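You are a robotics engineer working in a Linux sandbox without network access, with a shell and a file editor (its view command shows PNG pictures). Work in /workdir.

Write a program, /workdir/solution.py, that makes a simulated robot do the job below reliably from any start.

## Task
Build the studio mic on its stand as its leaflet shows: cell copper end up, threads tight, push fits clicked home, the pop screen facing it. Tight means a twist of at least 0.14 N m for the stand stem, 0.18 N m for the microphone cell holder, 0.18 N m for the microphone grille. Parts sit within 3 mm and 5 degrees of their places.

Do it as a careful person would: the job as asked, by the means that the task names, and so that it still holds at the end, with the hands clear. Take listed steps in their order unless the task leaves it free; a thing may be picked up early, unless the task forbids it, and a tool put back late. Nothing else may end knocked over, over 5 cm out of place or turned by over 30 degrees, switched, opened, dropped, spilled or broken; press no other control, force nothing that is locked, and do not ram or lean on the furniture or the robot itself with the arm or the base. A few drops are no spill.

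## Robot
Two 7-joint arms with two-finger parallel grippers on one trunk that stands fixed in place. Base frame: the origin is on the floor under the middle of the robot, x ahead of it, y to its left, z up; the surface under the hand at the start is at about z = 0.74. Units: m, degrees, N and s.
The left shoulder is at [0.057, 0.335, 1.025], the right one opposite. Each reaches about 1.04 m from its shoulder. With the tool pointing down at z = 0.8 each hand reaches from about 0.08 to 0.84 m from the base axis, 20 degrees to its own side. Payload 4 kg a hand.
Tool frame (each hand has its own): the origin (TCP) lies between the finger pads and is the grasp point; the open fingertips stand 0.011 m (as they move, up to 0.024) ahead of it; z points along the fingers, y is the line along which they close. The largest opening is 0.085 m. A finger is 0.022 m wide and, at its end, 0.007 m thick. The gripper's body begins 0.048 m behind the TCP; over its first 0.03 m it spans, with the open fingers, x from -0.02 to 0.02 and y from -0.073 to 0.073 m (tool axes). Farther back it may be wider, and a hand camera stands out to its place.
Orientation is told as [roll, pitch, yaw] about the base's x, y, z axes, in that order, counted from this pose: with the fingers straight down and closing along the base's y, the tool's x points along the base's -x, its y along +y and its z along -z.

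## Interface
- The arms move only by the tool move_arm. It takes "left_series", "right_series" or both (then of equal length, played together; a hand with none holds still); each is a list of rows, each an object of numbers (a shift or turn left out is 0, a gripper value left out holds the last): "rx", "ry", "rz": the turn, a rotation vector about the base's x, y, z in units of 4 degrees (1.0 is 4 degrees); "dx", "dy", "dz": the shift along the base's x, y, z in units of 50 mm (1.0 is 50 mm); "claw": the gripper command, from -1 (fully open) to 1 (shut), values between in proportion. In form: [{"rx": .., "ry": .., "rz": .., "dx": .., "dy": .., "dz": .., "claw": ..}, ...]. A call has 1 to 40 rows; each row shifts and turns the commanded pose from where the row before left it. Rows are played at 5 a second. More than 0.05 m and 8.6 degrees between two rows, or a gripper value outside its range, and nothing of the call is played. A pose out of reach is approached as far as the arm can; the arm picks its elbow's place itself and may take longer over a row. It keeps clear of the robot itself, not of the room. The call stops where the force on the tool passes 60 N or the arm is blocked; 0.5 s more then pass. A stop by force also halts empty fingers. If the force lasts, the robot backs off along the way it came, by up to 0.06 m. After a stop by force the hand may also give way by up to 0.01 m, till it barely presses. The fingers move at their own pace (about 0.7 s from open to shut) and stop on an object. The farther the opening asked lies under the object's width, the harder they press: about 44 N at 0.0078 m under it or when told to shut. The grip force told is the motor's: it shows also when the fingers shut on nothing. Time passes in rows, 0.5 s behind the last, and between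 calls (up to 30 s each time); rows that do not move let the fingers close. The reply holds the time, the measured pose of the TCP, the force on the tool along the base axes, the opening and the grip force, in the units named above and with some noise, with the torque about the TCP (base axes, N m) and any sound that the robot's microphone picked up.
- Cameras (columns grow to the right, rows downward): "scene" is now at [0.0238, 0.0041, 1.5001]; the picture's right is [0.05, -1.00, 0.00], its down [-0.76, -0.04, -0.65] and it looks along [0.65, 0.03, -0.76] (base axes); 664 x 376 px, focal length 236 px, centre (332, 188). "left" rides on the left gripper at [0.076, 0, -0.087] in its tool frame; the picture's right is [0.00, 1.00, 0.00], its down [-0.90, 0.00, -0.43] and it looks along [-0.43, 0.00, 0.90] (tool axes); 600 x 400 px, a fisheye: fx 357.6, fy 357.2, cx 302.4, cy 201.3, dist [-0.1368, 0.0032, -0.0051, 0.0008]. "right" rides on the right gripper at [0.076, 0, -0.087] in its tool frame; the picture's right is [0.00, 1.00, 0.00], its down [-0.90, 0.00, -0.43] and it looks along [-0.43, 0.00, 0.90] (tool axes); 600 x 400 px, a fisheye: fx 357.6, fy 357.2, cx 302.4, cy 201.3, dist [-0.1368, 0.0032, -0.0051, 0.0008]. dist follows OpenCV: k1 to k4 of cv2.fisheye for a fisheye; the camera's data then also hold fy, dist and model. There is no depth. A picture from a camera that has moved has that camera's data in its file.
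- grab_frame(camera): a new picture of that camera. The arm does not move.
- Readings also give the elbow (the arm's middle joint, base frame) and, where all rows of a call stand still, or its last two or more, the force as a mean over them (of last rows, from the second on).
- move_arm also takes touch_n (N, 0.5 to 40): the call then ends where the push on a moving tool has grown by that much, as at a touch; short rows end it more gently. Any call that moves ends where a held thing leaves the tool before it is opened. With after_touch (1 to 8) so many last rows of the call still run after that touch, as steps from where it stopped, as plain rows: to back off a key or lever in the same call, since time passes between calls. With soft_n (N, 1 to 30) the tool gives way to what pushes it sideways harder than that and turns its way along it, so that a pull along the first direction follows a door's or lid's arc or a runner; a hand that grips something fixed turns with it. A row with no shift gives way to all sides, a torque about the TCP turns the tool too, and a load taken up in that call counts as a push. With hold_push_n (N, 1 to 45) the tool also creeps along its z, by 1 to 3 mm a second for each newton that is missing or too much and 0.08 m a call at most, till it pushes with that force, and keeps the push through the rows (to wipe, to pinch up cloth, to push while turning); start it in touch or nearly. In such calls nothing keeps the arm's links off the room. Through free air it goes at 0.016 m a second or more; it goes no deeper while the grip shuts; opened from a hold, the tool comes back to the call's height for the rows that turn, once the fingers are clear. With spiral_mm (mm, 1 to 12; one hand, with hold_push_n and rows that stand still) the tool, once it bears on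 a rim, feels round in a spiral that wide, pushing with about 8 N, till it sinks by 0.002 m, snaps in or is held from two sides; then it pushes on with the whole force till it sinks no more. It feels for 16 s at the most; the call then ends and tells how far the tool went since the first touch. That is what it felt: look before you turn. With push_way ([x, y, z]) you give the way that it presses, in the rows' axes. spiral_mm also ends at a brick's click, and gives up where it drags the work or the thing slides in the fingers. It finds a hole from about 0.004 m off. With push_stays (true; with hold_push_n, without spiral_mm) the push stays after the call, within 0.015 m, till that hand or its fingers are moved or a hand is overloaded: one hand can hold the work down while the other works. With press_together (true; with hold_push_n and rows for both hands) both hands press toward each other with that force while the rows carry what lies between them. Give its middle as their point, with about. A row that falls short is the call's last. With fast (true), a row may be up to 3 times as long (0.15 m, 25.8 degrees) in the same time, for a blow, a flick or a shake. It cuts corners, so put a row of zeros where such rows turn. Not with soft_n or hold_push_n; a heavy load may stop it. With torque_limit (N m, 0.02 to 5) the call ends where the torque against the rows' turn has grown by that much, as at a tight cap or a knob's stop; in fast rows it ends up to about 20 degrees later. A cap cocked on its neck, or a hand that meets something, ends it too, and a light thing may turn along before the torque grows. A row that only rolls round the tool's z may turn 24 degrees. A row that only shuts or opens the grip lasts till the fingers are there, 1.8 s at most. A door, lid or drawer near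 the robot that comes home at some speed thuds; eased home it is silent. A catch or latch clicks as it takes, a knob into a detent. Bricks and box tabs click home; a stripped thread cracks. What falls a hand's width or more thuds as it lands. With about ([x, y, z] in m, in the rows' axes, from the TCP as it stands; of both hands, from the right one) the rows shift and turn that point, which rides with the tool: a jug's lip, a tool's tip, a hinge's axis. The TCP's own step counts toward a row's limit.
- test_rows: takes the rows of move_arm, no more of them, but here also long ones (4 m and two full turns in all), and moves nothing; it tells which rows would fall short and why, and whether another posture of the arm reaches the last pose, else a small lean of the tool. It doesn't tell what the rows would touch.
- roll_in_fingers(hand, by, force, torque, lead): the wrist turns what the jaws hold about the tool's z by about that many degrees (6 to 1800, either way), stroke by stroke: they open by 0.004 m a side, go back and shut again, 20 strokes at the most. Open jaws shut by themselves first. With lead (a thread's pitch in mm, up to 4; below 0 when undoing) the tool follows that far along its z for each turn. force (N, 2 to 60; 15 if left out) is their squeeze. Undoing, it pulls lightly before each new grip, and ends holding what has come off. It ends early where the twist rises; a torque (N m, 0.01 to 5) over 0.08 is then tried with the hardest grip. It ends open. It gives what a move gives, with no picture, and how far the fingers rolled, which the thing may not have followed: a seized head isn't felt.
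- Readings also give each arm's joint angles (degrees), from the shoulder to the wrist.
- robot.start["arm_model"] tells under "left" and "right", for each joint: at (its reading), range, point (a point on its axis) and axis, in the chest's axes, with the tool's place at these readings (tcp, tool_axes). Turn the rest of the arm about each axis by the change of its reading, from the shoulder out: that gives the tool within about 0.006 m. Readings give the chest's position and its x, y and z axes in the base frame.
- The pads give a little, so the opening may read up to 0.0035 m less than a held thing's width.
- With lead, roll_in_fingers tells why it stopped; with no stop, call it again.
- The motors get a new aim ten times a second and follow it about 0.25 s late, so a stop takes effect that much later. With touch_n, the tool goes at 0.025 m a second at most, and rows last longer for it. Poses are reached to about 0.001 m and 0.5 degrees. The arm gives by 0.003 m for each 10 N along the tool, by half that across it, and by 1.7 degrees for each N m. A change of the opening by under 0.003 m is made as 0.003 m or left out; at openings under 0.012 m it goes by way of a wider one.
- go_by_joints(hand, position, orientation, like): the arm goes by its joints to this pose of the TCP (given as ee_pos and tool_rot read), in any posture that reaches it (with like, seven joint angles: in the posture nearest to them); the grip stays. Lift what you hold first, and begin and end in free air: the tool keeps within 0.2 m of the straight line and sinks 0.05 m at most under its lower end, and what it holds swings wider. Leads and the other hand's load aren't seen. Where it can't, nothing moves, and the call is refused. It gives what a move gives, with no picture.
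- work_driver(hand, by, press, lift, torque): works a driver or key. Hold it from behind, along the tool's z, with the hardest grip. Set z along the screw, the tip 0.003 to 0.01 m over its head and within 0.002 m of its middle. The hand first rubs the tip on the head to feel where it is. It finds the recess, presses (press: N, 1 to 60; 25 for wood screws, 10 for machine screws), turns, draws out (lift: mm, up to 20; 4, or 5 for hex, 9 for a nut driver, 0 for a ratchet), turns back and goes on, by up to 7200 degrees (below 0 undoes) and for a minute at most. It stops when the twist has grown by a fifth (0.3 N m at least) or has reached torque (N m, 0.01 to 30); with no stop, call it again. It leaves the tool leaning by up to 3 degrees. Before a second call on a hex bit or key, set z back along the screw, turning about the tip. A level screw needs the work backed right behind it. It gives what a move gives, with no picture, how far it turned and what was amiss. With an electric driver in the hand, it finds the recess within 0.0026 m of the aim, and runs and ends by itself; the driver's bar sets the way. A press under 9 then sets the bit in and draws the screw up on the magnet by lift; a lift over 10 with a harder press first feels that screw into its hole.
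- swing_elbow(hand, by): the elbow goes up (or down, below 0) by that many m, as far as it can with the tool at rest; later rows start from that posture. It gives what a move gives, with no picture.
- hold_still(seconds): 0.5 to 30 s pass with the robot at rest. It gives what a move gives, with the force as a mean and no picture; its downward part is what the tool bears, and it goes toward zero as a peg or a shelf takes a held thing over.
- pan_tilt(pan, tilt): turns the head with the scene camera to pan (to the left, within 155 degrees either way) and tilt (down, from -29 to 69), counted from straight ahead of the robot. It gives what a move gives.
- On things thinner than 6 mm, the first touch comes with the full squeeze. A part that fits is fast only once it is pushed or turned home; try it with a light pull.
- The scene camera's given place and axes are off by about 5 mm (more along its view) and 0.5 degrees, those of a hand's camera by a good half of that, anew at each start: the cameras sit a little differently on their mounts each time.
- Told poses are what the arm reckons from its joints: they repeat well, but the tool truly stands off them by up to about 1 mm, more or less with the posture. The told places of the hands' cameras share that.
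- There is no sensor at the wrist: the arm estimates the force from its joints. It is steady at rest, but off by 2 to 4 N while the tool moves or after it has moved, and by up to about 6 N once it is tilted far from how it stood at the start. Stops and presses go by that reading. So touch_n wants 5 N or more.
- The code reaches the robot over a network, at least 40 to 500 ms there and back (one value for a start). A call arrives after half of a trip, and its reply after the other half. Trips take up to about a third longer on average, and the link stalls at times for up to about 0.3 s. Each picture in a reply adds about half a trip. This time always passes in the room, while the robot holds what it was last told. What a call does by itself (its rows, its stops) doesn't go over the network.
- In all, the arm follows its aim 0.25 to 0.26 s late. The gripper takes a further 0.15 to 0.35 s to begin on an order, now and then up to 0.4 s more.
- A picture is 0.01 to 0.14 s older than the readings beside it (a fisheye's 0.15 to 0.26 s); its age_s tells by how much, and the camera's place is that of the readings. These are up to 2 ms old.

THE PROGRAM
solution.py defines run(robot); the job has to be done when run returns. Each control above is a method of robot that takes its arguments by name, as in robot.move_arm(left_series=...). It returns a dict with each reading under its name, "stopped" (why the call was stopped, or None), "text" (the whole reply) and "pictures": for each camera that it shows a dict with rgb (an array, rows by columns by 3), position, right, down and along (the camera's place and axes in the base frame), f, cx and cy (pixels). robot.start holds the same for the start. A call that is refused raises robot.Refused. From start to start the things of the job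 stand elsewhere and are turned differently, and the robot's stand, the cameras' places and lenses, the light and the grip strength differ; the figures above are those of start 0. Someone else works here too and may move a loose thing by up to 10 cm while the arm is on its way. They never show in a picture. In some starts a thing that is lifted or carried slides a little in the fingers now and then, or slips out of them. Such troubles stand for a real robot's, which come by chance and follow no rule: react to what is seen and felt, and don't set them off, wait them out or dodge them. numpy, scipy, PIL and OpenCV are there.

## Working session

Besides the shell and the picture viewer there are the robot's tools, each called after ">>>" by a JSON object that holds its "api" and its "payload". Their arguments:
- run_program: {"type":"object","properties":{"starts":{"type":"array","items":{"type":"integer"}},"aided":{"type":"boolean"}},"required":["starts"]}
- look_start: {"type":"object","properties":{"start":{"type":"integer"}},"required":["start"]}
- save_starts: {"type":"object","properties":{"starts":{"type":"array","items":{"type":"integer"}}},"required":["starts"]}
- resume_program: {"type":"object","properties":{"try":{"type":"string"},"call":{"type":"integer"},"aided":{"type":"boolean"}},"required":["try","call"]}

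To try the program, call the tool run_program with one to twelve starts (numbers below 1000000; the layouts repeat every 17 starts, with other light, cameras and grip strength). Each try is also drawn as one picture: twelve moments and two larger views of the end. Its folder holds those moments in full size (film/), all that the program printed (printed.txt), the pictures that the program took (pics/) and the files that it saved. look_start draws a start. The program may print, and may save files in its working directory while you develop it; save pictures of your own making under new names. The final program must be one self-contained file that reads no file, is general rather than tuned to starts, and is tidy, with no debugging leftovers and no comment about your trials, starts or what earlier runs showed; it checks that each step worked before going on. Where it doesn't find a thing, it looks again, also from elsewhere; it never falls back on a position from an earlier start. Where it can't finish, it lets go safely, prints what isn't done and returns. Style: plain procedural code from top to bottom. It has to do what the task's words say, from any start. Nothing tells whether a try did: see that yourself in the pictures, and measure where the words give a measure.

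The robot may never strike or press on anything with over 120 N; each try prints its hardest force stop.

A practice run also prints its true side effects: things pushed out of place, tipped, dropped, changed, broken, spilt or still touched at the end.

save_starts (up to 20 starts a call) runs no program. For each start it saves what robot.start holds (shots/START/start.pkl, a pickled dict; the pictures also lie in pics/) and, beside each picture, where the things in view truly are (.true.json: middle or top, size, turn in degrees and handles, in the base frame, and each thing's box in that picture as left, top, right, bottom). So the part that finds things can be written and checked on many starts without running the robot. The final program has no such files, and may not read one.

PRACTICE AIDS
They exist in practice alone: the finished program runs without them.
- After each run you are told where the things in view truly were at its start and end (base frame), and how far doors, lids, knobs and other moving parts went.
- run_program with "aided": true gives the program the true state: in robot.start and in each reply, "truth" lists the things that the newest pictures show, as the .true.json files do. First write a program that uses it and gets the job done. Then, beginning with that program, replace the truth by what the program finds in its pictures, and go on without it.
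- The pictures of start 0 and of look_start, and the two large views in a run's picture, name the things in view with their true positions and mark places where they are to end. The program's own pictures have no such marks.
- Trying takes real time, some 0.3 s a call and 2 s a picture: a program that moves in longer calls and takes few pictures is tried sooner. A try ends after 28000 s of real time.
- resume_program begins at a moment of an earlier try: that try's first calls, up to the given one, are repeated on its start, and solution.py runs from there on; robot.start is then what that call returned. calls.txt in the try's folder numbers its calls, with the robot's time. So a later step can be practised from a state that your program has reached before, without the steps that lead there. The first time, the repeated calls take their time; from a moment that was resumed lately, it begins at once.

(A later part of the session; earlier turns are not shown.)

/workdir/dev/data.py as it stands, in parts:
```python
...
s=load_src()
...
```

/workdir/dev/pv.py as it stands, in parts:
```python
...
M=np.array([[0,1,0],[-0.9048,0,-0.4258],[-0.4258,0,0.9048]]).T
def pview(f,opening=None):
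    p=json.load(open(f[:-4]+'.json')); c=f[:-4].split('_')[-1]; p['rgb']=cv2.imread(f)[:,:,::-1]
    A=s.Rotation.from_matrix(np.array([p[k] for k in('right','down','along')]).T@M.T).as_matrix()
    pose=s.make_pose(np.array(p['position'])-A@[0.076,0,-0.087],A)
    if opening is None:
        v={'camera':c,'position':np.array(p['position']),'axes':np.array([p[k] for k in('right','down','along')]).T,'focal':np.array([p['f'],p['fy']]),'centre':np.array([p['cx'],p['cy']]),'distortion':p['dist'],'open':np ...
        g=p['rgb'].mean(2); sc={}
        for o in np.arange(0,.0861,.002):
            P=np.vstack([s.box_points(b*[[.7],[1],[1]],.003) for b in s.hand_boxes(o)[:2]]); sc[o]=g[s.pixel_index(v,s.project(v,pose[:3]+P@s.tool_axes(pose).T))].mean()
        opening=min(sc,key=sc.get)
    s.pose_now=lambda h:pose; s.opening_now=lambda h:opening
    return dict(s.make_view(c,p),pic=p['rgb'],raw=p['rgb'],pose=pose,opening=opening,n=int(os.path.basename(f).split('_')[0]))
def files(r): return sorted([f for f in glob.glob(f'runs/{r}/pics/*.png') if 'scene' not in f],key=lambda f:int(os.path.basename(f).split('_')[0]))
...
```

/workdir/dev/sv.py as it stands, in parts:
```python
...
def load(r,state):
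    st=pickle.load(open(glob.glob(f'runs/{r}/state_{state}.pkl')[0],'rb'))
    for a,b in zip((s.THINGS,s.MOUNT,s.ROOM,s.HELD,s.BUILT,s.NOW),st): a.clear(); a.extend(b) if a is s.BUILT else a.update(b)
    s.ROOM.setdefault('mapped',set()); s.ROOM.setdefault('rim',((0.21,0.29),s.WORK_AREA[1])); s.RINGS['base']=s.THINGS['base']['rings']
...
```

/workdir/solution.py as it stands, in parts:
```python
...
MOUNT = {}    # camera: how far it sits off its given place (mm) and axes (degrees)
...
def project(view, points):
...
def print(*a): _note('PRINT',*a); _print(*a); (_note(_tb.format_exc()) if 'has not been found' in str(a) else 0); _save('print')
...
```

```bash
cd /workdir && cat src/*.py > solution.py && python3 -m py_compile solution.py && python3 -c "import solution; print(solution.run)" && awk 'length>120' solution.py | wc -l && diff good_091.py.txt solution.py; grep -c "_note\|pickle\|open(" solution.py; cp solution.py good_095.py.txt
```

```text
<function run at 0x7efd2d031bc0>
0
253c253,255
<     if arm_posture(hand, np.linspace(goal - change, goal, 8))[1][:, 1].max() > ROOM['wall'] - 0.115:
---
>     _, elbows, (_, bends, _) = arm_posture(hand, np.linspace(goal - change, goal, 8))
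>     to_wall = ROOM['wall'] - elbows[:, 1]
>     if to_wall.min() < 0.115:
254a257,258
>     if np.any((to_wall < 0.21) & (bends < 36)):    # with the wrist almost straight, the elbow strays fast
>         pieces = max(pieces, length(change[:3]) / 0.014, length(change[3:5]) / 4)
0
```

>>> {"api": "run_program", "payload": {"starts": [271,255,265,264,268]}}

```text
start 271: the program ran to its end; ended at 1804 s after 981 calls; force stops 0; side effects: none; picture: runs/095_start271/film.png
truly, at the start (base frame, m): microphone stand base middle [0.604, -0.014, 0.755], turned 81.0 degrees; brass spacer middle [0.608, 0.312, 0.744], turned -135.0 degrees; orange rubber damper middle [0.495, 0.0, 0.744], turned -5.0 degrees; copper-topped cell middle [0.742, -0.061, 0.765], turned 42.0 degrees; red trim ring middle [0.434, -0.034, 0.744], turned -101.0 degrees; yellow foam liner middle [0.56, 0.235, 0.754], turned -107.0 degrees; stand stem middle [0.731, -0.127, 0.753], turned -12.0 degrees; microphone cell holder middle [0.425, 0.216, 0.761], turned 175.0 degrees; blue microphone sleeve middle [0.623, 0.139, 0.761], turned -101.0 degrees; microphone preamplifier middle [0.485, 0.068, 0.759], turned -70.0 degrees; microphone capsule middle [0.564, -0.119, 0.751], turned 24.0 degrees; microphone grille middle [0.724, 0.007, 0.763], turned -16.0 degrees; pop screen middle [0.725, 0.164, 0.855], turned -101.0 degrees; brass thumb nut middle [0.595, -0.463, 0.895], turned -90.0 degrees
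truly, at the end (base frame, m): microphone stand base middle [0.583, 0.034, 0.755], turned 76.0 degrees; brass spacer middle [0.584, 0.034, 0.784], turned -166.0 degrees; orange rubber damper middle [0.584, 0.035, 0.792], turned -11.0 degrees; red trim ring middle [0.583, 0.034, 0.89], turned 124.0 degrees; stand stem middle [0.583, 0.034, 0.782], turned 102.0 degrees; microphone cell holder middle [0.583, 0.034, 0.826], turned 66.0 degrees; blue microphone sleeve middle [0.583, 0.034, 0.847], turned -94.0 degrees; microphone preamplifier middle [0.583, 0.034, 0.893], turned -53.0 degrees; microphone grille middle [0.583, 0.034, 0.918], turned -12.0 degrees; pop screen middle [0.628, 0.023, 0.861], turned -105.0 degrees; brass thumb nut middle [0.595, -0.463, 0.895], turned -90.0 degrees; valve guard middle [0.595, -0.56, 0.881], turned -90.0 degrees; valve middle [0.595, -0.51, 0.828], turned -90.0 degrees; valve middle [0.595, -0.56, 0.828], turned -90.0 degrees; brass thumb nut middle [0.595, -0.657, 0.895], turned -90.0 degrees; valve middle [0.595, -0.61, 0.828], turned -90.0 degrees
the microphone is built

start 255: the program ran to its end; ended at 1753 s after 768 calls; force stops 0; side effects: none; picture: runs/095_start255/film.png
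truly, at the start (base frame, m): microphone stand base middle [0.561, 0.104, 0.755], turned -88.0 degrees; brass spacer middle [0.689, 0.064, 0.744], turned 156.0 degrees; orange rubber damper middle [0.748, 0.077, 0.744], turned -108.0 degrees; copper-topped cell middle [0.664, 0.394, 0.765], turned 29.0 degrees; red trim ring middle [0.655, 0.254, 0.744], turned 38.0 degrees; yellow foam liner middle [0.584, 0.227, 0.754], turned 160.0 degrees; stand stem middle [0.519, -0.021, 0.753], turned 119.0 degrees; microphone cell holder middle [0.861, 0.36, 0.761], turned 172.0 degrees; blue microphone sleeve middle [0.696, -0.053, 0.773], turned -95.0 degrees; microphone preamplifier middle [0.674, 0.165, 0.759], turned -3.0 degrees; microphone capsule middle [0.455, -0.078, 0.751], turned -41.0 degrees; microphone grille middle [0.614, -0.149, 0.763], turned -72.0 degrees; pop screen middle [0.776, 0.31, 0.855], turned -94.0 degrees
truly, at the end (base frame, m): microphone stand base middle [0.54, 0.102, 0.755], turned -91.0 degrees; brass spacer middle [0.541, 0.101, 0.784], turned 151.0 degrees; orange rubber damper middle [0.54, 0.102, 0.792], turned -62.0 degrees; red trim ring middle [0.54, 0.101, 0.89], turned 177.0 degrees; stand stem middle [0.54, 0.102, 0.782], turned 59.0 degrees; microphone cell holder middle [0.54, 0.102, 0.826], turned 44.0 degrees; blue microphone sleeve middle [0.54, 0.102, 0.847], turned -146.0 degrees; microphone grille middle [0.54, 0.102, 0.918], turned -100.0 degrees; pop screen middle [0.494, 0.102, 0.861], turned 89.0 degrees; valve guard middle [0.645, -0.46, 0.881], turned -90.0 degrees; brass thumb nut middle [0.645, -0.363, 0.895], turned -90.0 degrees; brass thumb nut middle [0.645, -0.557, 0.895], turned -90.0 degrees; valve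 middle [0.645, -0.46, 0.828], turned -90.0 degrees; valve middle [0.645, -0.41, 0.828], turned -90.0 degrees; valve middle [0.645, -0.51, 0.828], turned -90.0 degrees; valve amplifier volume knob middle [0.6, -0.548, 0.767], turned to 0.0 degrees (shut -135.0, open 135.0)
truly, parts that move: valve amplifier volume knob turns from -135 (shut) to 135 (open) degrees: 0 at the start, 0 to 0 on the way, 0 at the end
the microphone is built

start 265: the program ran to its end; ended at 1827 s after 966 calls; force stops 0; side effects: none; picture: runs/095_start265/film.png
truly, at the start (base frame, m): microphone stand base middle [0.608, 0.027, 0.755], turned -95.0 degrees; brass spacer middle [0.461, 0.144, 0.744], turned -68.0 degrees; orange rubber damper middle [0.666, -0.121, 0.744], turned -103.0 degrees; copper-topped cell middle [0.534, 0.257, 0.765], turned 159.0 degrees; red trim ring middle [0.453, 0.316, 0.744], turned 145.0 degrees; yellow foam liner middle [0.642, -0.209, 0.754], turned -72.0 degrees; stand stem middle [0.49, -0.279, 0.753], turned -93.0 degrees; microphone cell holder middle [0.42, -0.069, 0.761], turned -163.0 degrees; blue microphone sleeve middle [0.769, -0.246, 0.761], turned -147.0 degrees; microphone preamplifier middle [0.618, 0.167, 0.759], turned -42.0 degrees; microphone capsule middle [0.533, -0.086, 0.751], turned 149.0 degrees; microphone grille middle [0.464, -0.161, 0.763], turned -56.0 degrees; pop screen middle [0.73, 0.156, 0.855], turned -95.0 degrees; peg board middle [0.728, 0.131, 0.754], turned -95.0 degrees; brass thumb nut middle [0.595, -0.463, 0.895], turned -90.0 degrees
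truly, at the end (base frame, m): microphone stand base middle [0.608, 0.027, 0.755], turned -96.0 degrees; red trim ring middle [0.608, 0.027, 0.89], turned -16.0 degrees; microphone cell holder middle [0.608, 0.027, 0.826], turned 24.0 degrees; blue microphone sleeve middle [0.608, 0.027, 0.847], turned -22.0 degrees; microphone preamplifier middle [0.608, 0.027, 0.893], turned -60.0 degrees; microphone grille middle [0.608, 0.027, 0.918], turned -85.0 degrees; pop screen middle [0.562, 0.032, 0.861], turned 83.0 degrees; brass thumb nut middle [0.595, -0.463, 0.895], turned -90.0 degrees; valve guard middle [0.595, -0.56, 0.881], turned -90.0 degrees; valve middle [0.595, -0.51, 0.828], turned -90.0 degrees; valve middle [0.595, -0.56, 0.828], turned -90.0 degrees; brass thumb nut middle [0.595, -0.657, 0.895], turned -90.0 degrees; valve middle [0.595, -0.61, 0.828], turned -90.0 degrees; valve amplifier volume knob middle [0.55, -0.648, 0.767], turned to 0.0 degrees (shut -135.0, open 135.0); valve amplifier middle [0.627, -0.56, 0.82], turned -90.0 degrees
truly, parts that move: valve amplifier volume knob turns from -135 (shut) to 135 (open) degrees: 0 at the start, 0 to 0 on the way, 0 at the end
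grille: it slipped out of the fingers
a push fit has popped under the grille
the microphone is built

start 264: the program ran to its end; ended at 1541 s after 753 calls; force stops 0; side effects: none; picture: runs/095_start264/film.png
truly, at the start (base frame, m): microphone stand base middle [0.633, -0.026, 0.755], turned -1.0 degrees; brass spacer middle [0.46, 0.22, 0.744], turned 22.0 degrees; orange rubber damper middle [0.498, -0.276, 0.744], turned -159.0 degrees; copper-topped cell middle [0.491, 0.274, 0.765], turned 49.0 degrees; red trim ring middle [0.399, 0.209, 0.744], turned 169.0 degrees; yellow foam liner middle [0.46, -0.105, 0.754], turned -75.0 degrees; stand stem middle [0.487, 0.151, 0.753], turned 92.0 degrees; microphone cell holder middle [0.513, 0.028, 0.761], turned 121.0 degrees; blue microphone sleeve middle [0.411, 0.003, 0.761], turned -97.0 degrees; microphone preamplifier middle [0.592, 0.193, 0.759], turned -7.0 degrees; microphone capsule middle [0.661, -0.262, 0.751], turned -111.0 degrees; microphone grille middle [0.681, -0.132, 0.763], turned -80.0 degrees; pop screen middle [0.707, 0.227, 0.855], turned -94.0 degrees
truly, at the end (base frame, m): microphone stand base middle [0.596, 0.011, 0.755], turned 2.0 degrees; brass spacer middle [0.597, 0.01, 0.784], turned -28.0 degrees; red trim ring middle [0.596, 0.011, 0.89], turned -72.0 degrees; stand stem middle [0.596, 0.011, 0.782], turned -108.0 degrees; microphone cell holder middle [0.596, 0.011, 0.826], turned 14.0 degrees; blue microphone sleeve middle [0.596, 0.011, 0.847], turned -86.0 degrees; microphone preamplifier middle [0.596, 0.011, 0.893], turned -166.0 degrees; microphone grille middle [0.596, 0.011, 0.918], turned -121.0 degrees; pop screen middle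 [0.598, -0.035, 0.861], turned 3.0 degrees; brass thumb nut middle [0.595, -0.463, 0.895], turned -90.0 degrees; valve guard middle [0.595, -0.56, 0.881], turned -90.0 degrees; valve middle [0.595, -0.51, 0.828], turned -90.0 degrees; valve middle [0.595, -0.56, 0.828], turned -90.0 degrees; brass thumb nut middle [0.595, -0.657, 0.895], turned -90.0 degrees; valve middle [0.595, -0.61, 0.828], turned -90.0 degrees; valve amplifier volume knob middle [0.55, -0.648, 0.767], turned to 0.0 degrees (shut -135.0, open 135.0)
truly, parts that move: valve amplifier volume knob turns from -135 (shut) to 135 (open) degrees: 0 at the start, 0 to 0 on the way, 0 at the end
the microphone is built

start 268: the program ran to its end; ended at 1548 s after 803 calls; force stops 0; side effects: none; picture: runs/095_start268/film.png
truly, at the start (base frame, m): microphone stand base middle [0.618, 0.021, 0.755], turned -94.0 degrees; brass spacer middle [0.384, 0.22, 0.744], turned 0.0 degrees; orange rubber damper middle [0.591, -0.244, 0.744], turned 159.0 degrees; copper-topped cell middle [0.546, -0.076, 0.765], turned 127.0 degrees; red trim ring middle [0.76, 0.306, 0.744], turned 31.0 degrees; yellow foam liner middle [0.701, -0.144, 0.754], turned -69.0 degrees; stand stem middle [0.55, -0.135, 0.753], turned -170.0 degrees; microphone cell holder middle [0.462, -0.041, 0.761], turned -40.0 degrees; blue microphone sleeve middle [0.396, -0.181, 0.761], turned -133.0 degrees; microphone preamplifier middle [0.536, 0.214, 0.759], turned 153.0 degrees; microphone capsule middle [0.718, -0.03, 0.751], turned 156.0 degrees; microphone grille middle [0.623, -0.118, 0.763], turned -118.0 degrees; pop screen middle [0.658, 0.204, 0.855], turned -100.0 degrees; brass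 thumb nut middle [0.595, -0.463, 0.895], turned -90.0 degrees
truly, at the end (base frame, m): microphone stand base middle [0.608, 0.014, 0.755], turned -95.0 degrees; red trim ring middle [0.608, 0.014, 0.89], turned -149.0 degrees; stand stem middle [0.608, 0.014, 0.782], turned 39.0 degrees; microphone cell holder middle [0.608, 0.014, 0.826], turned 129.0 degrees; blue microphone sleeve middle [0.608, 0.014, 0.847], turned 64.0 degrees; microphone preamplifier middle [0.608, 0.014, 0.893], turned 56.0 degrees; microphone grille middle [0.608, 0.014, 0.918], turned -139.0 degrees; pop screen middle [0.562, 0.018, 0.861], turned -95.0 degrees; brass thumb nut middle [0.595, -0.463, 0.895], turned -90.0 degrees; valve guard middle [0.595, -0.56, 0.881], turned -90.0 degrees; valve middle [0.595, -0.51, 0.828], turned -90.0 degrees; valve middle [0.595, -0.56, 0.828], turned -90.0 degrees; brass thumb nut middle [0.595, -0.657, 0.895], turned -90.0 degrees; valve middle [0.595, -0.61, 0.828], turned -90.0 degrees; valve amplifier volume knob middle [0.55, -0.648, 0.767], turned to 0.0 degrees (shut -135.0, open 135.0); valve amplifier middle [0.627, -0.56, 0.82], turned -90.0 degrees
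truly, parts that move: valve amplifier volume knob turns from -135 (shut) to 135 (open) degrees: 0 at the start, 0 to 0 on the way, 0 at the end
the microphone is built
```

>>> {"api": "run_program", "payload": {"starts": [269,256,258,266,262]}}

```text
start 269: the program ran to its end; ended at 2000 s after 887 calls; force stops 0; side effects: none; picture: runs/096_start269/film.png
truly, at the start (base frame, m): microphone stand base middle [0.637, 0.02, 0.755], turned -90.0 degrees; brass spacer middle [0.682, -0.079, 0.744], turned -43.0 degrees; orange rubber damper middle [0.526, -0.092, 0.744], turned -84.0 degrees; copper-topped cell middle [0.753, -0.028, 0.765], turned 56.0 degrees; red trim ring middle [0.733, 0.208, 0.744], turned -174.0 degrees; yellow foam liner middle [0.567, -0.289, 0.754], turned 7.0 degrees; stand stem middle [0.684, -0.159, 0.753], turned 170.0 degrees; microphone cell holder middle [0.337, 0.087, 0.761], turned 1.0 degrees; blue microphone sleeve middle [0.564, -0.183, 0.761], turned 147.0 degrees; microphone preamplifier middle [0.466, 0.104, 0.759], turned -88.0 degrees; microphone capsule middle [0.522, 0.065, 0.751], turned -3.0 degrees; microphone grille middle [0.718, -0.259, 0.763], turned 84.0 degrees; pop screen middle [0.628, 0.213, 0.855], turned -120.0 degrees; brass thumb nut middle [0.595, -0.463, 0.895], turned -90.0 degrees; valve middle [0.595, -0.51, 0.828], turned -90.0 degrees; peg board middle [0.616, 0.191, 0.754], turned -120.0 degrees
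truly, at the end (base frame, m): microphone stand base middle [0.626, 0.005, 0.755], turned -84.0 degrees; red trim ring middle [0.626, 0.005, 0.89], turned -37.0 degrees; microphone cell holder middle [0.626, 0.005, 0.826], turned 167.0 degrees; blue microphone sleeve middle [0.626, 0.005, 0.847], turned -152.0 degrees; microphone preamplifier middle [0.626, 0.005, 0.893], turned -171.0 degrees; microphone grille middle [0.626, 0.005, 0.918], turned 17.0 degrees; pop screen middle [0.58, 0.001, 0.861], turned 96.0 degrees; brass thumb nut middle [0.595, -0.463, 0.895], turned -90.0 degrees; valve guard middle [0.595, -0.56, 0.881], turned -90.0 degrees; valve middle [0.595, -0.51, 0.828], turned -90.0 degrees; valve middle [0.595, -0.56, 0.828], turned -90.0 degrees; brass thumb nut middle [0.595, -0.657, 0.895], turned -90.0 degrees; valve middle [0.595, -0.61, 0.828], turned -90.0 degrees; valve amplifier volume knob middle [0.55, -0.648, 0.767], turned to 0.0 degrees (shut -135.0, open 135.0); valve amplifier middle [0.627, -0.56, 0.82], turned -90.0 degrees
truly, parts that move: valve amplifier volume knob turns from -135 (shut) to 135 (open) degrees: 0 at the start, 0 to 0 on the way, 0 at the end
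base: the fingers did not get hold of the base
the microphone is built

start 256: the program ran to its end; ended at 1834 s after 798 calls; force stops 0; side effects: none; picture: runs/096_start256/film.png
truly, at the start (base frame, m): microphone stand base middle [0.696, 0.018, 0.755], turned -175.0 degrees; brass spacer middle [0.508, 0.121, 0.744], turned 94.0 degrees; orange rubber damper middle [0.499, -0.036, 0.744], turned 42.0 degrees; copper-topped cell middle [0.445, 0.071, 0.765], turned 93.0 degrees; red trim ring middle [0.575, 0.335, 0.744], turned -94.0 degrees; yellow foam liner middle [0.472, 0.203, 0.754], turned -74.0 degrees; stand stem middle [0.71, -0.096, 0.753], turned 138.0 degrees; microphone cell holder middle [0.699, -0.174, 0.761], turned -176.0 degrees; blue microphone sleeve middle [0.44, -0.144, 0.761], turned 70.0 degrees; microphone preamplifier middle [0.674, 0.251, 0.759], turned 159.0 degrees; microphone capsule middle [0.584, 0.012, 0.751], turned 110.0 degrees; microphone grille middle [0.38, 0.013, 0.763], turned -143.0 degrees; pop screen middle [0.594, 0.216, 0.855], turned -86.0 degrees; peg board middle [0.596, 0.191, 0.754], turned -86.0 degrees; brass thumb nut middle [0.595, -0.463, 0.895], turned -90.0 degrees
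truly, at the end (base frame, m): microphone stand base middle [0.609, 0.019, 0.755], turned -167.0 degrees; red trim ring middle [0.609, 0.018, 0.89], turned 58.0 degrees; stand stem middle [0.609, 0.019, 0.782], turned -42.0 degrees; microphone cell holder middle [0.609, 0.019, 0.826], turned 17.0 degrees; blue microphone sleeve middle [0.609, 0.019, 0.847], turned -103.0 degrees; microphone preamplifier middle [0.609, 0.018, 0.893], turned 9.0 degrees; microphone grille middle [0.609, 0.018, 0.918], turned 148.0 degrees; pop screen middle [0.599, 0.064, 0.861], turned 13.0 degrees; brass thumb nut middle [0.595, -0.463, 0.895], turned -90.0 degrees; valve guard middle [0.595, -0.56, 0.881], turned -90.0 degrees; valve middle [0.595, -0.51, 0.828], turned -90.0 degrees; valve middle [0.595, -0.56, 0.828], turned -90.0 degrees; brass thumb nut middle [0.595, -0.657, 0.895], turned -90.0 degrees; valve middle [0.595, -0.61, 0.828], turned -90.0 degrees; valve amplifier volume knob middle [0.55, -0.648, 0.767], turned to 0.0 degrees (shut -135.0, open 135.0); peg board middle [0.596, 0.191, 0.754], turned -86.0 degrees
truly, parts that move: valve amplifier volume knob turns from -135 (shut) to 135 (open) degrees: 0 at the start, 0 to 0 on the way, 0 at the end
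the microphone is built

start 258: the program ran to its end; ended at 1966 s after 1101 calls; force stops 0; side effects: none; picture: runs/096_start258/film.png
truly, at the start (base frame, m): microphone stand base middle [0.667, 0.015, 0.755], turned -76.0 degrees; brass spacer middle [0.416, 0.175, 0.744], turned 70.0 degrees; orange rubber damper middle [0.541, -0.035, 0.744], turned -160.0 degrees; copper-topped cell middle [0.427, 0.087, 0.765], turned 103.0 degrees; red trim ring middle [0.376, 0.095, 0.744], turned 0.0 degrees; yellow foam liner middle [0.66, -0.223, 0.754], turned 71.0 degrees; stand stem middle [0.639, -0.127, 0.753], turned -149.0 degrees; microphone cell holder middle [0.533, 0.122, 0.761], turned -170.0 degrees; blue microphone sleeve middle [0.427, 0.02, 0.761], turned 169.0 degrees; microphone preamplifier middle [0.523, 0.266, 0.759], turned -170.0 degrees; microphone capsule middle [0.544, -0.136, 0.751], turned 172.0 degrees; microphone grille middle [0.574, -0.232, 0.763], turned -32.0 degrees; pop screen middle [0.643, 0.259, 0.855], turned -89.0 degrees; peg board middle [0.644, 0.234, 0.754], turned -89.0 degrees
truly, at the end (base frame, m): microphone stand base middle [0.611, 0.004, 0.755], turned -76.0 degrees; red trim ring middle [0.611, 0.004, 0.89], turned -164.0 degrees; stand stem middle [0.611, 0.004, 0.782], turned -41.0 degrees; microphone cell holder middle [0.611, 0.004, 0.826], turned 35.0 degrees; blue microphone sleeve middle [0.611, 0.004, 0.847], turned 53.0 degrees; microphone preamplifier middle [0.611, 0.004, 0.893], turned 83.0 degrees; microphone grille middle [0.611, 0.004, 0.918], turned -69.0 degrees; pop screen middle [0.567, -0.007, 0.861], turned 103.0 degrees; brass thumb nut middle [0.595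, -0.463, 0.895], turned -90.0 degrees; valve guard middle [0.595, -0.56, 0.881], turned -90.0 degrees; valve middle [0.595, -0.51, 0.828], turned -90.0 degrees; valve middle [0.595, -0.56, 0.828], turned -90.0 degrees; brass thumb nut middle [0.595, -0.657, 0.895], turned -90.0 degrees; valve middle [0.595, -0.61, 0.828], turned -90.0 degrees; valve amplifier volume knob middle [0.55, -0.648, 0.767], turned to 0.0 degrees (shut -135.0, open 135.0); valve amplifier middle [0.627, -0.56, 0.82], turned -90.0 degrees
truly, parts that move: valve amplifier volume knob turns from -135 (shut) to 135 (open) degrees: 0 at the start, 0 to 0 on the way, 0 at the end
stem: it slipped out of the fingers
stem: it slipped out of the fingers
screen: it slipped out of the fingers
the microphone is built

start 266: the program ran to its end; ended at 2226 s after 1059 calls; force stops 0; side effects: none; picture: runs/096_start266/film.png
truly, at the start (base frame, m): microphone stand base middle [0.628, -0.008, 0.755], turned -83.0 degrees; brass spacer middle [0.484, 0.108, 0.744], turned 118.0 degrees; orange rubber damper middle [0.404, 0.008, 0.744], turned 67.0 degrees; copper-topped cell middle [0.757, 0.184, 0.765], turned -91.0 degrees; red trim ring middle [0.51, -0.122, 0.744], turned 118.0 degrees; yellow foam liner middle [0.738, 0.078, 0.754], turned 83.0 degrees; stand stem middle [0.658, -0.151, 0.753], turned 114.0 degrees; microphone cell holder middle [0.505, -0.017, 0.761], turned 7.0 degrees; blue microphone sleeve middle [0.577, 0.121, 0.761], turned -115.0 degrees; microphone preamplifier middle [0.465, 0.191, 0.759], turned -161.0 degrees; microphone capsule middle [0.712, -0.215, 0.751], turned -51.0 degrees; microphone grille middle [0.563, -0.289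, 0.763], turned 11.0 degrees; pop screen middle [0.707, 0.205, 0.855], turned -90.0 degrees; peg board middle [0.707, 0.18, 0.754], turned -90.0 degrees; brass thumb nut middle [0.595, -0.463, 0.895], turned -90.0 degrees
truly, at the end (base frame, m): microphone stand base middle [0.609, -0.012, 0.755], turned -84.0 degrees; brass spacer middle [0.61, -0.012, 0.784], turned 37.0 degrees; orange rubber damper middle [0.61, -0.012, 0.792], turned 54.0 degrees; red trim ring middle [0.609, -0.012, 0.89], turned -55.0 degrees; stand stem middle [0.609, -0.012, 0.782], turned -20.0 degrees; microphone cell holder middle [0.609, -0.012, 0.826], turned 119.0 degrees; blue microphone sleeve middle [0.609, -0.012, 0.847], turned -15.0 degrees; microphone preamplifier middle [0.609, -0.012, 0.893], turned 115.0 degrees; microphone grille middle [0.609, -0.012, 0.918], turned -8.0 degrees; pop screen middle [0.563, -0.017, 0.861], turned -83.0 degrees; brass thumb nut middle [0.595, -0.463, 0.895], turned -90.0 degrees; valve guard middle [0.595, -0.56, 0.881], turned -90.0 degrees; valve middle [0.595, -0.51, 0.828], turned -90.0 degrees; valve middle [0.595, -0.56, 0.828], turned -90.0 degrees; brass thumb nut middle [0.595, -0.657, 0.895], turned -90.0 degrees; valve middle [0.595, -0.61, 0.828], turned -90.0 degrees
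base: the fingers did not get hold of the holder
the microphone is built

start 262: the program ran to its end; ended at 2103 s after 1111 calls; force stops 0; side effects: none; picture: runs/096_start262/film.png
truly, at the start (base frame, m): microphone stand base middle [0.665, 0.073, 0.755], turned -102.0 degrees; brass spacer middle [0.572, 0.381, 0.744], turned -59.0 degrees; orange rubber damper middle [0.532, 0.09, 0.744], turned -12.0 degrees; copper-topped cell middle [0.447, 0.107, 0.765], turned 83.0 degrees; red trim ring middle [0.625, 0.214, 0.744], turned 26.0 degrees; yellow foam liner middle [0.439, 0.175, 0.754], turned 10.0 degrees; stand stem middle [0.683, -0.096, 0.753], turned 29.0 degrees; microphone cell holder middle [0.58, 0.293, 0.761], turned 22.0 degrees; blue microphone sleeve middle [0.529, 0.183, 0.761], turned -57.0 degrees; microphone preamplifier middle [0.457, -0.017, 0.759], turned -136.0 degrees; microphone capsule middle [0.393, -0.025, 0.751], turned -143.0 degrees; microphone grille middle [0.614, -0.194, 0.763], turned 41.0 degrees; pop screen middle [0.701, 0.259, 0.855], turned -91.0 degrees; brass thumb nut middle [0.595, -0.413, 0.895], turned -90.0 degrees
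truly, at the end (base frame, m): microphone stand base middle [0.621, -0.005, 0.755], turned -105.0 degrees; red trim ring middle [0.62, -0.006, 0.89], turned 25.0 degrees; stand stem middle [0.621, -0.005, 0.782], turned 96.0 degrees; microphone cell holder middle [0.621, -0.005, 0.826], turned 177.0 degrees; blue microphone sleeve middle [0.621, -0.005, 0.847], turned 38.0 degrees; microphone preamplifier middle [0.621, -0.006, 0.893], turned 171.0 degrees; microphone grille middle [0.621, -0.006, 0.918], turned -48.0 degrees; pop screen middle [0.576, 0.006, 0.861], turned 76.0 degrees; brass thumb nut middle [0.595, -0.413, 0.895], turned -90.0 degrees; valve guard middle [0.595, -0.51, 0.881], turned -90.0 degrees; brass thumb nut middle [0.595, -0.607, 0.895], turned -90.0 degrees; valve middle [0.595, -0.46, 0.828], turned -90.0 degrees; valve middle [0.595, -0.51, 0.828], turned -90.0 degrees; valve middle [0.595, -0.56, 0.828], turned -90.0 degrees; valve amplifier volume knob middle [0.55, -0.598, 0.767], turned to 0.0 degrees (shut -135.0, open 135.0); valve amplifier middle [0.627, -0.51, 0.82], turned -90.0 degrees
truly, parts that move: valve amplifier volume knob turns from -135 (shut) to 135 (open) degrees: 0 at the start, 0 to 0 on the way, 0 at the end
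base: the fingers did not get hold of the base
preamp: the preamp does not go on
the microphone is built
```

```bash
cd /workdir && cmp solution.py good_095.py.txt && cat > /tmp/fin.py <<'E'
import sys,re; sys.path.insert(0,'dev')
from pv import *
B={'095_start271':(.583,.034),'095_start255':(.54,.102),'095_start265':(.608,.027),'095_start264':(.596,.011),'095_start268':(.608,.014),
   '096_start269':(.626,.005),'096_start256':(.609,.019),'096_start258':(.611,.004),'096_start266':(.609,-.012),'096_start262':(.621,-.005)}
s.MOUNT.update({h:np.zeros(6) for h in s.SIDE})
rows=[]
for r,xy in B.items():
    over=[]
    for f in files(r):
        p=json.load(open(f[:-4]+'.json'))
        A=s.Rotation.from_matrix(np.array([p[k] for k in('right','down','along')]).T@M.T).as_matrix()
        t=np.array(p['position'])-A@[0.076,0,-0.087]
        if np.hypot(*(t[:2]-xy))<.006 and .93<t[2]<1.03: over.append((f,p,t))
    ims=[]
    for f,p,t in over[-9:]:
        v={'camera':'left','position':np.array(p['position']),'axes':np.array([p[k] for k in('right','down','along')]).T,'focal':np.array([p['f'],p['fy']]),'centre':np.array([p['cx'],p['cy']]),'distortion':p['dist']}
        c=s.project(v,np.array([[*xy,t[2]-.095]]))[0]
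        ims.append(cv2.getRectSubPix(cv2.imread(f),(130,150),tuple(map(float,c))))
    row=np.hstack([ims[0]*0]*(9-len(ims))+ims); cv2.putText(row,r[-3:],(2,16),0,.6,(0,255,0),2); rows.append(row)
cv2.imwrite('v/final_check.png',np.vstack(rows))
E
python3 /tmp/fin.py
```

```text
(no output)
```

View /workdir/v/final_check.png

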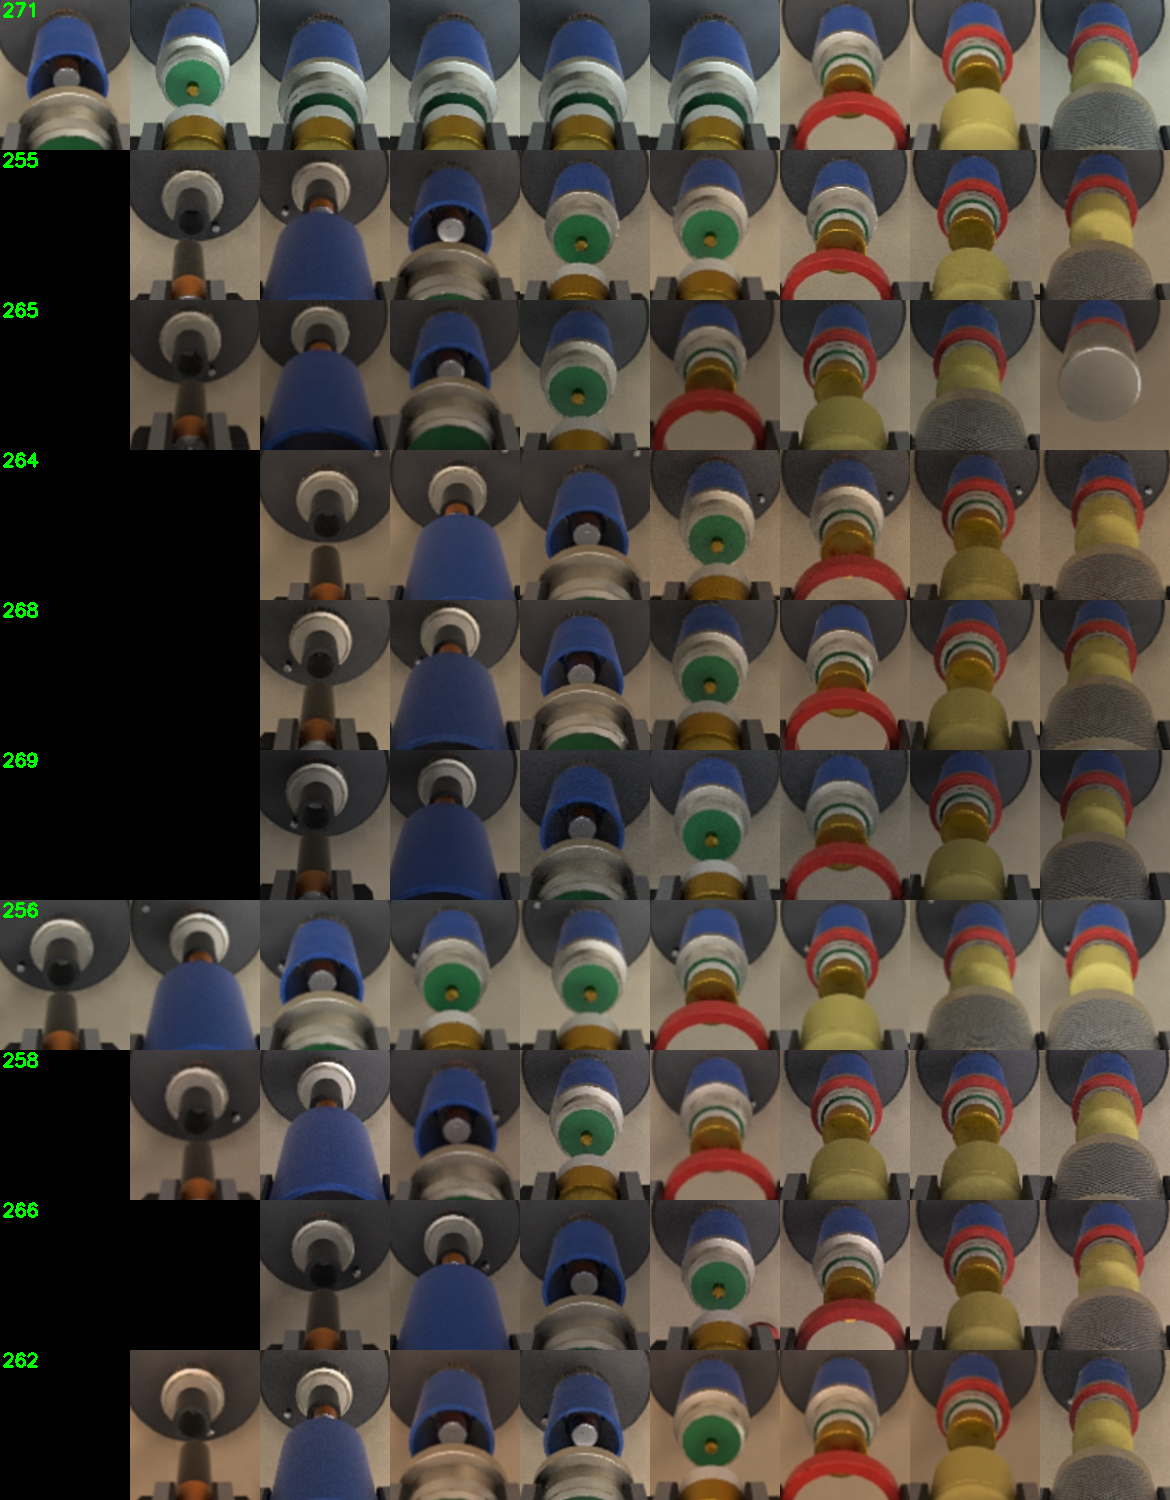

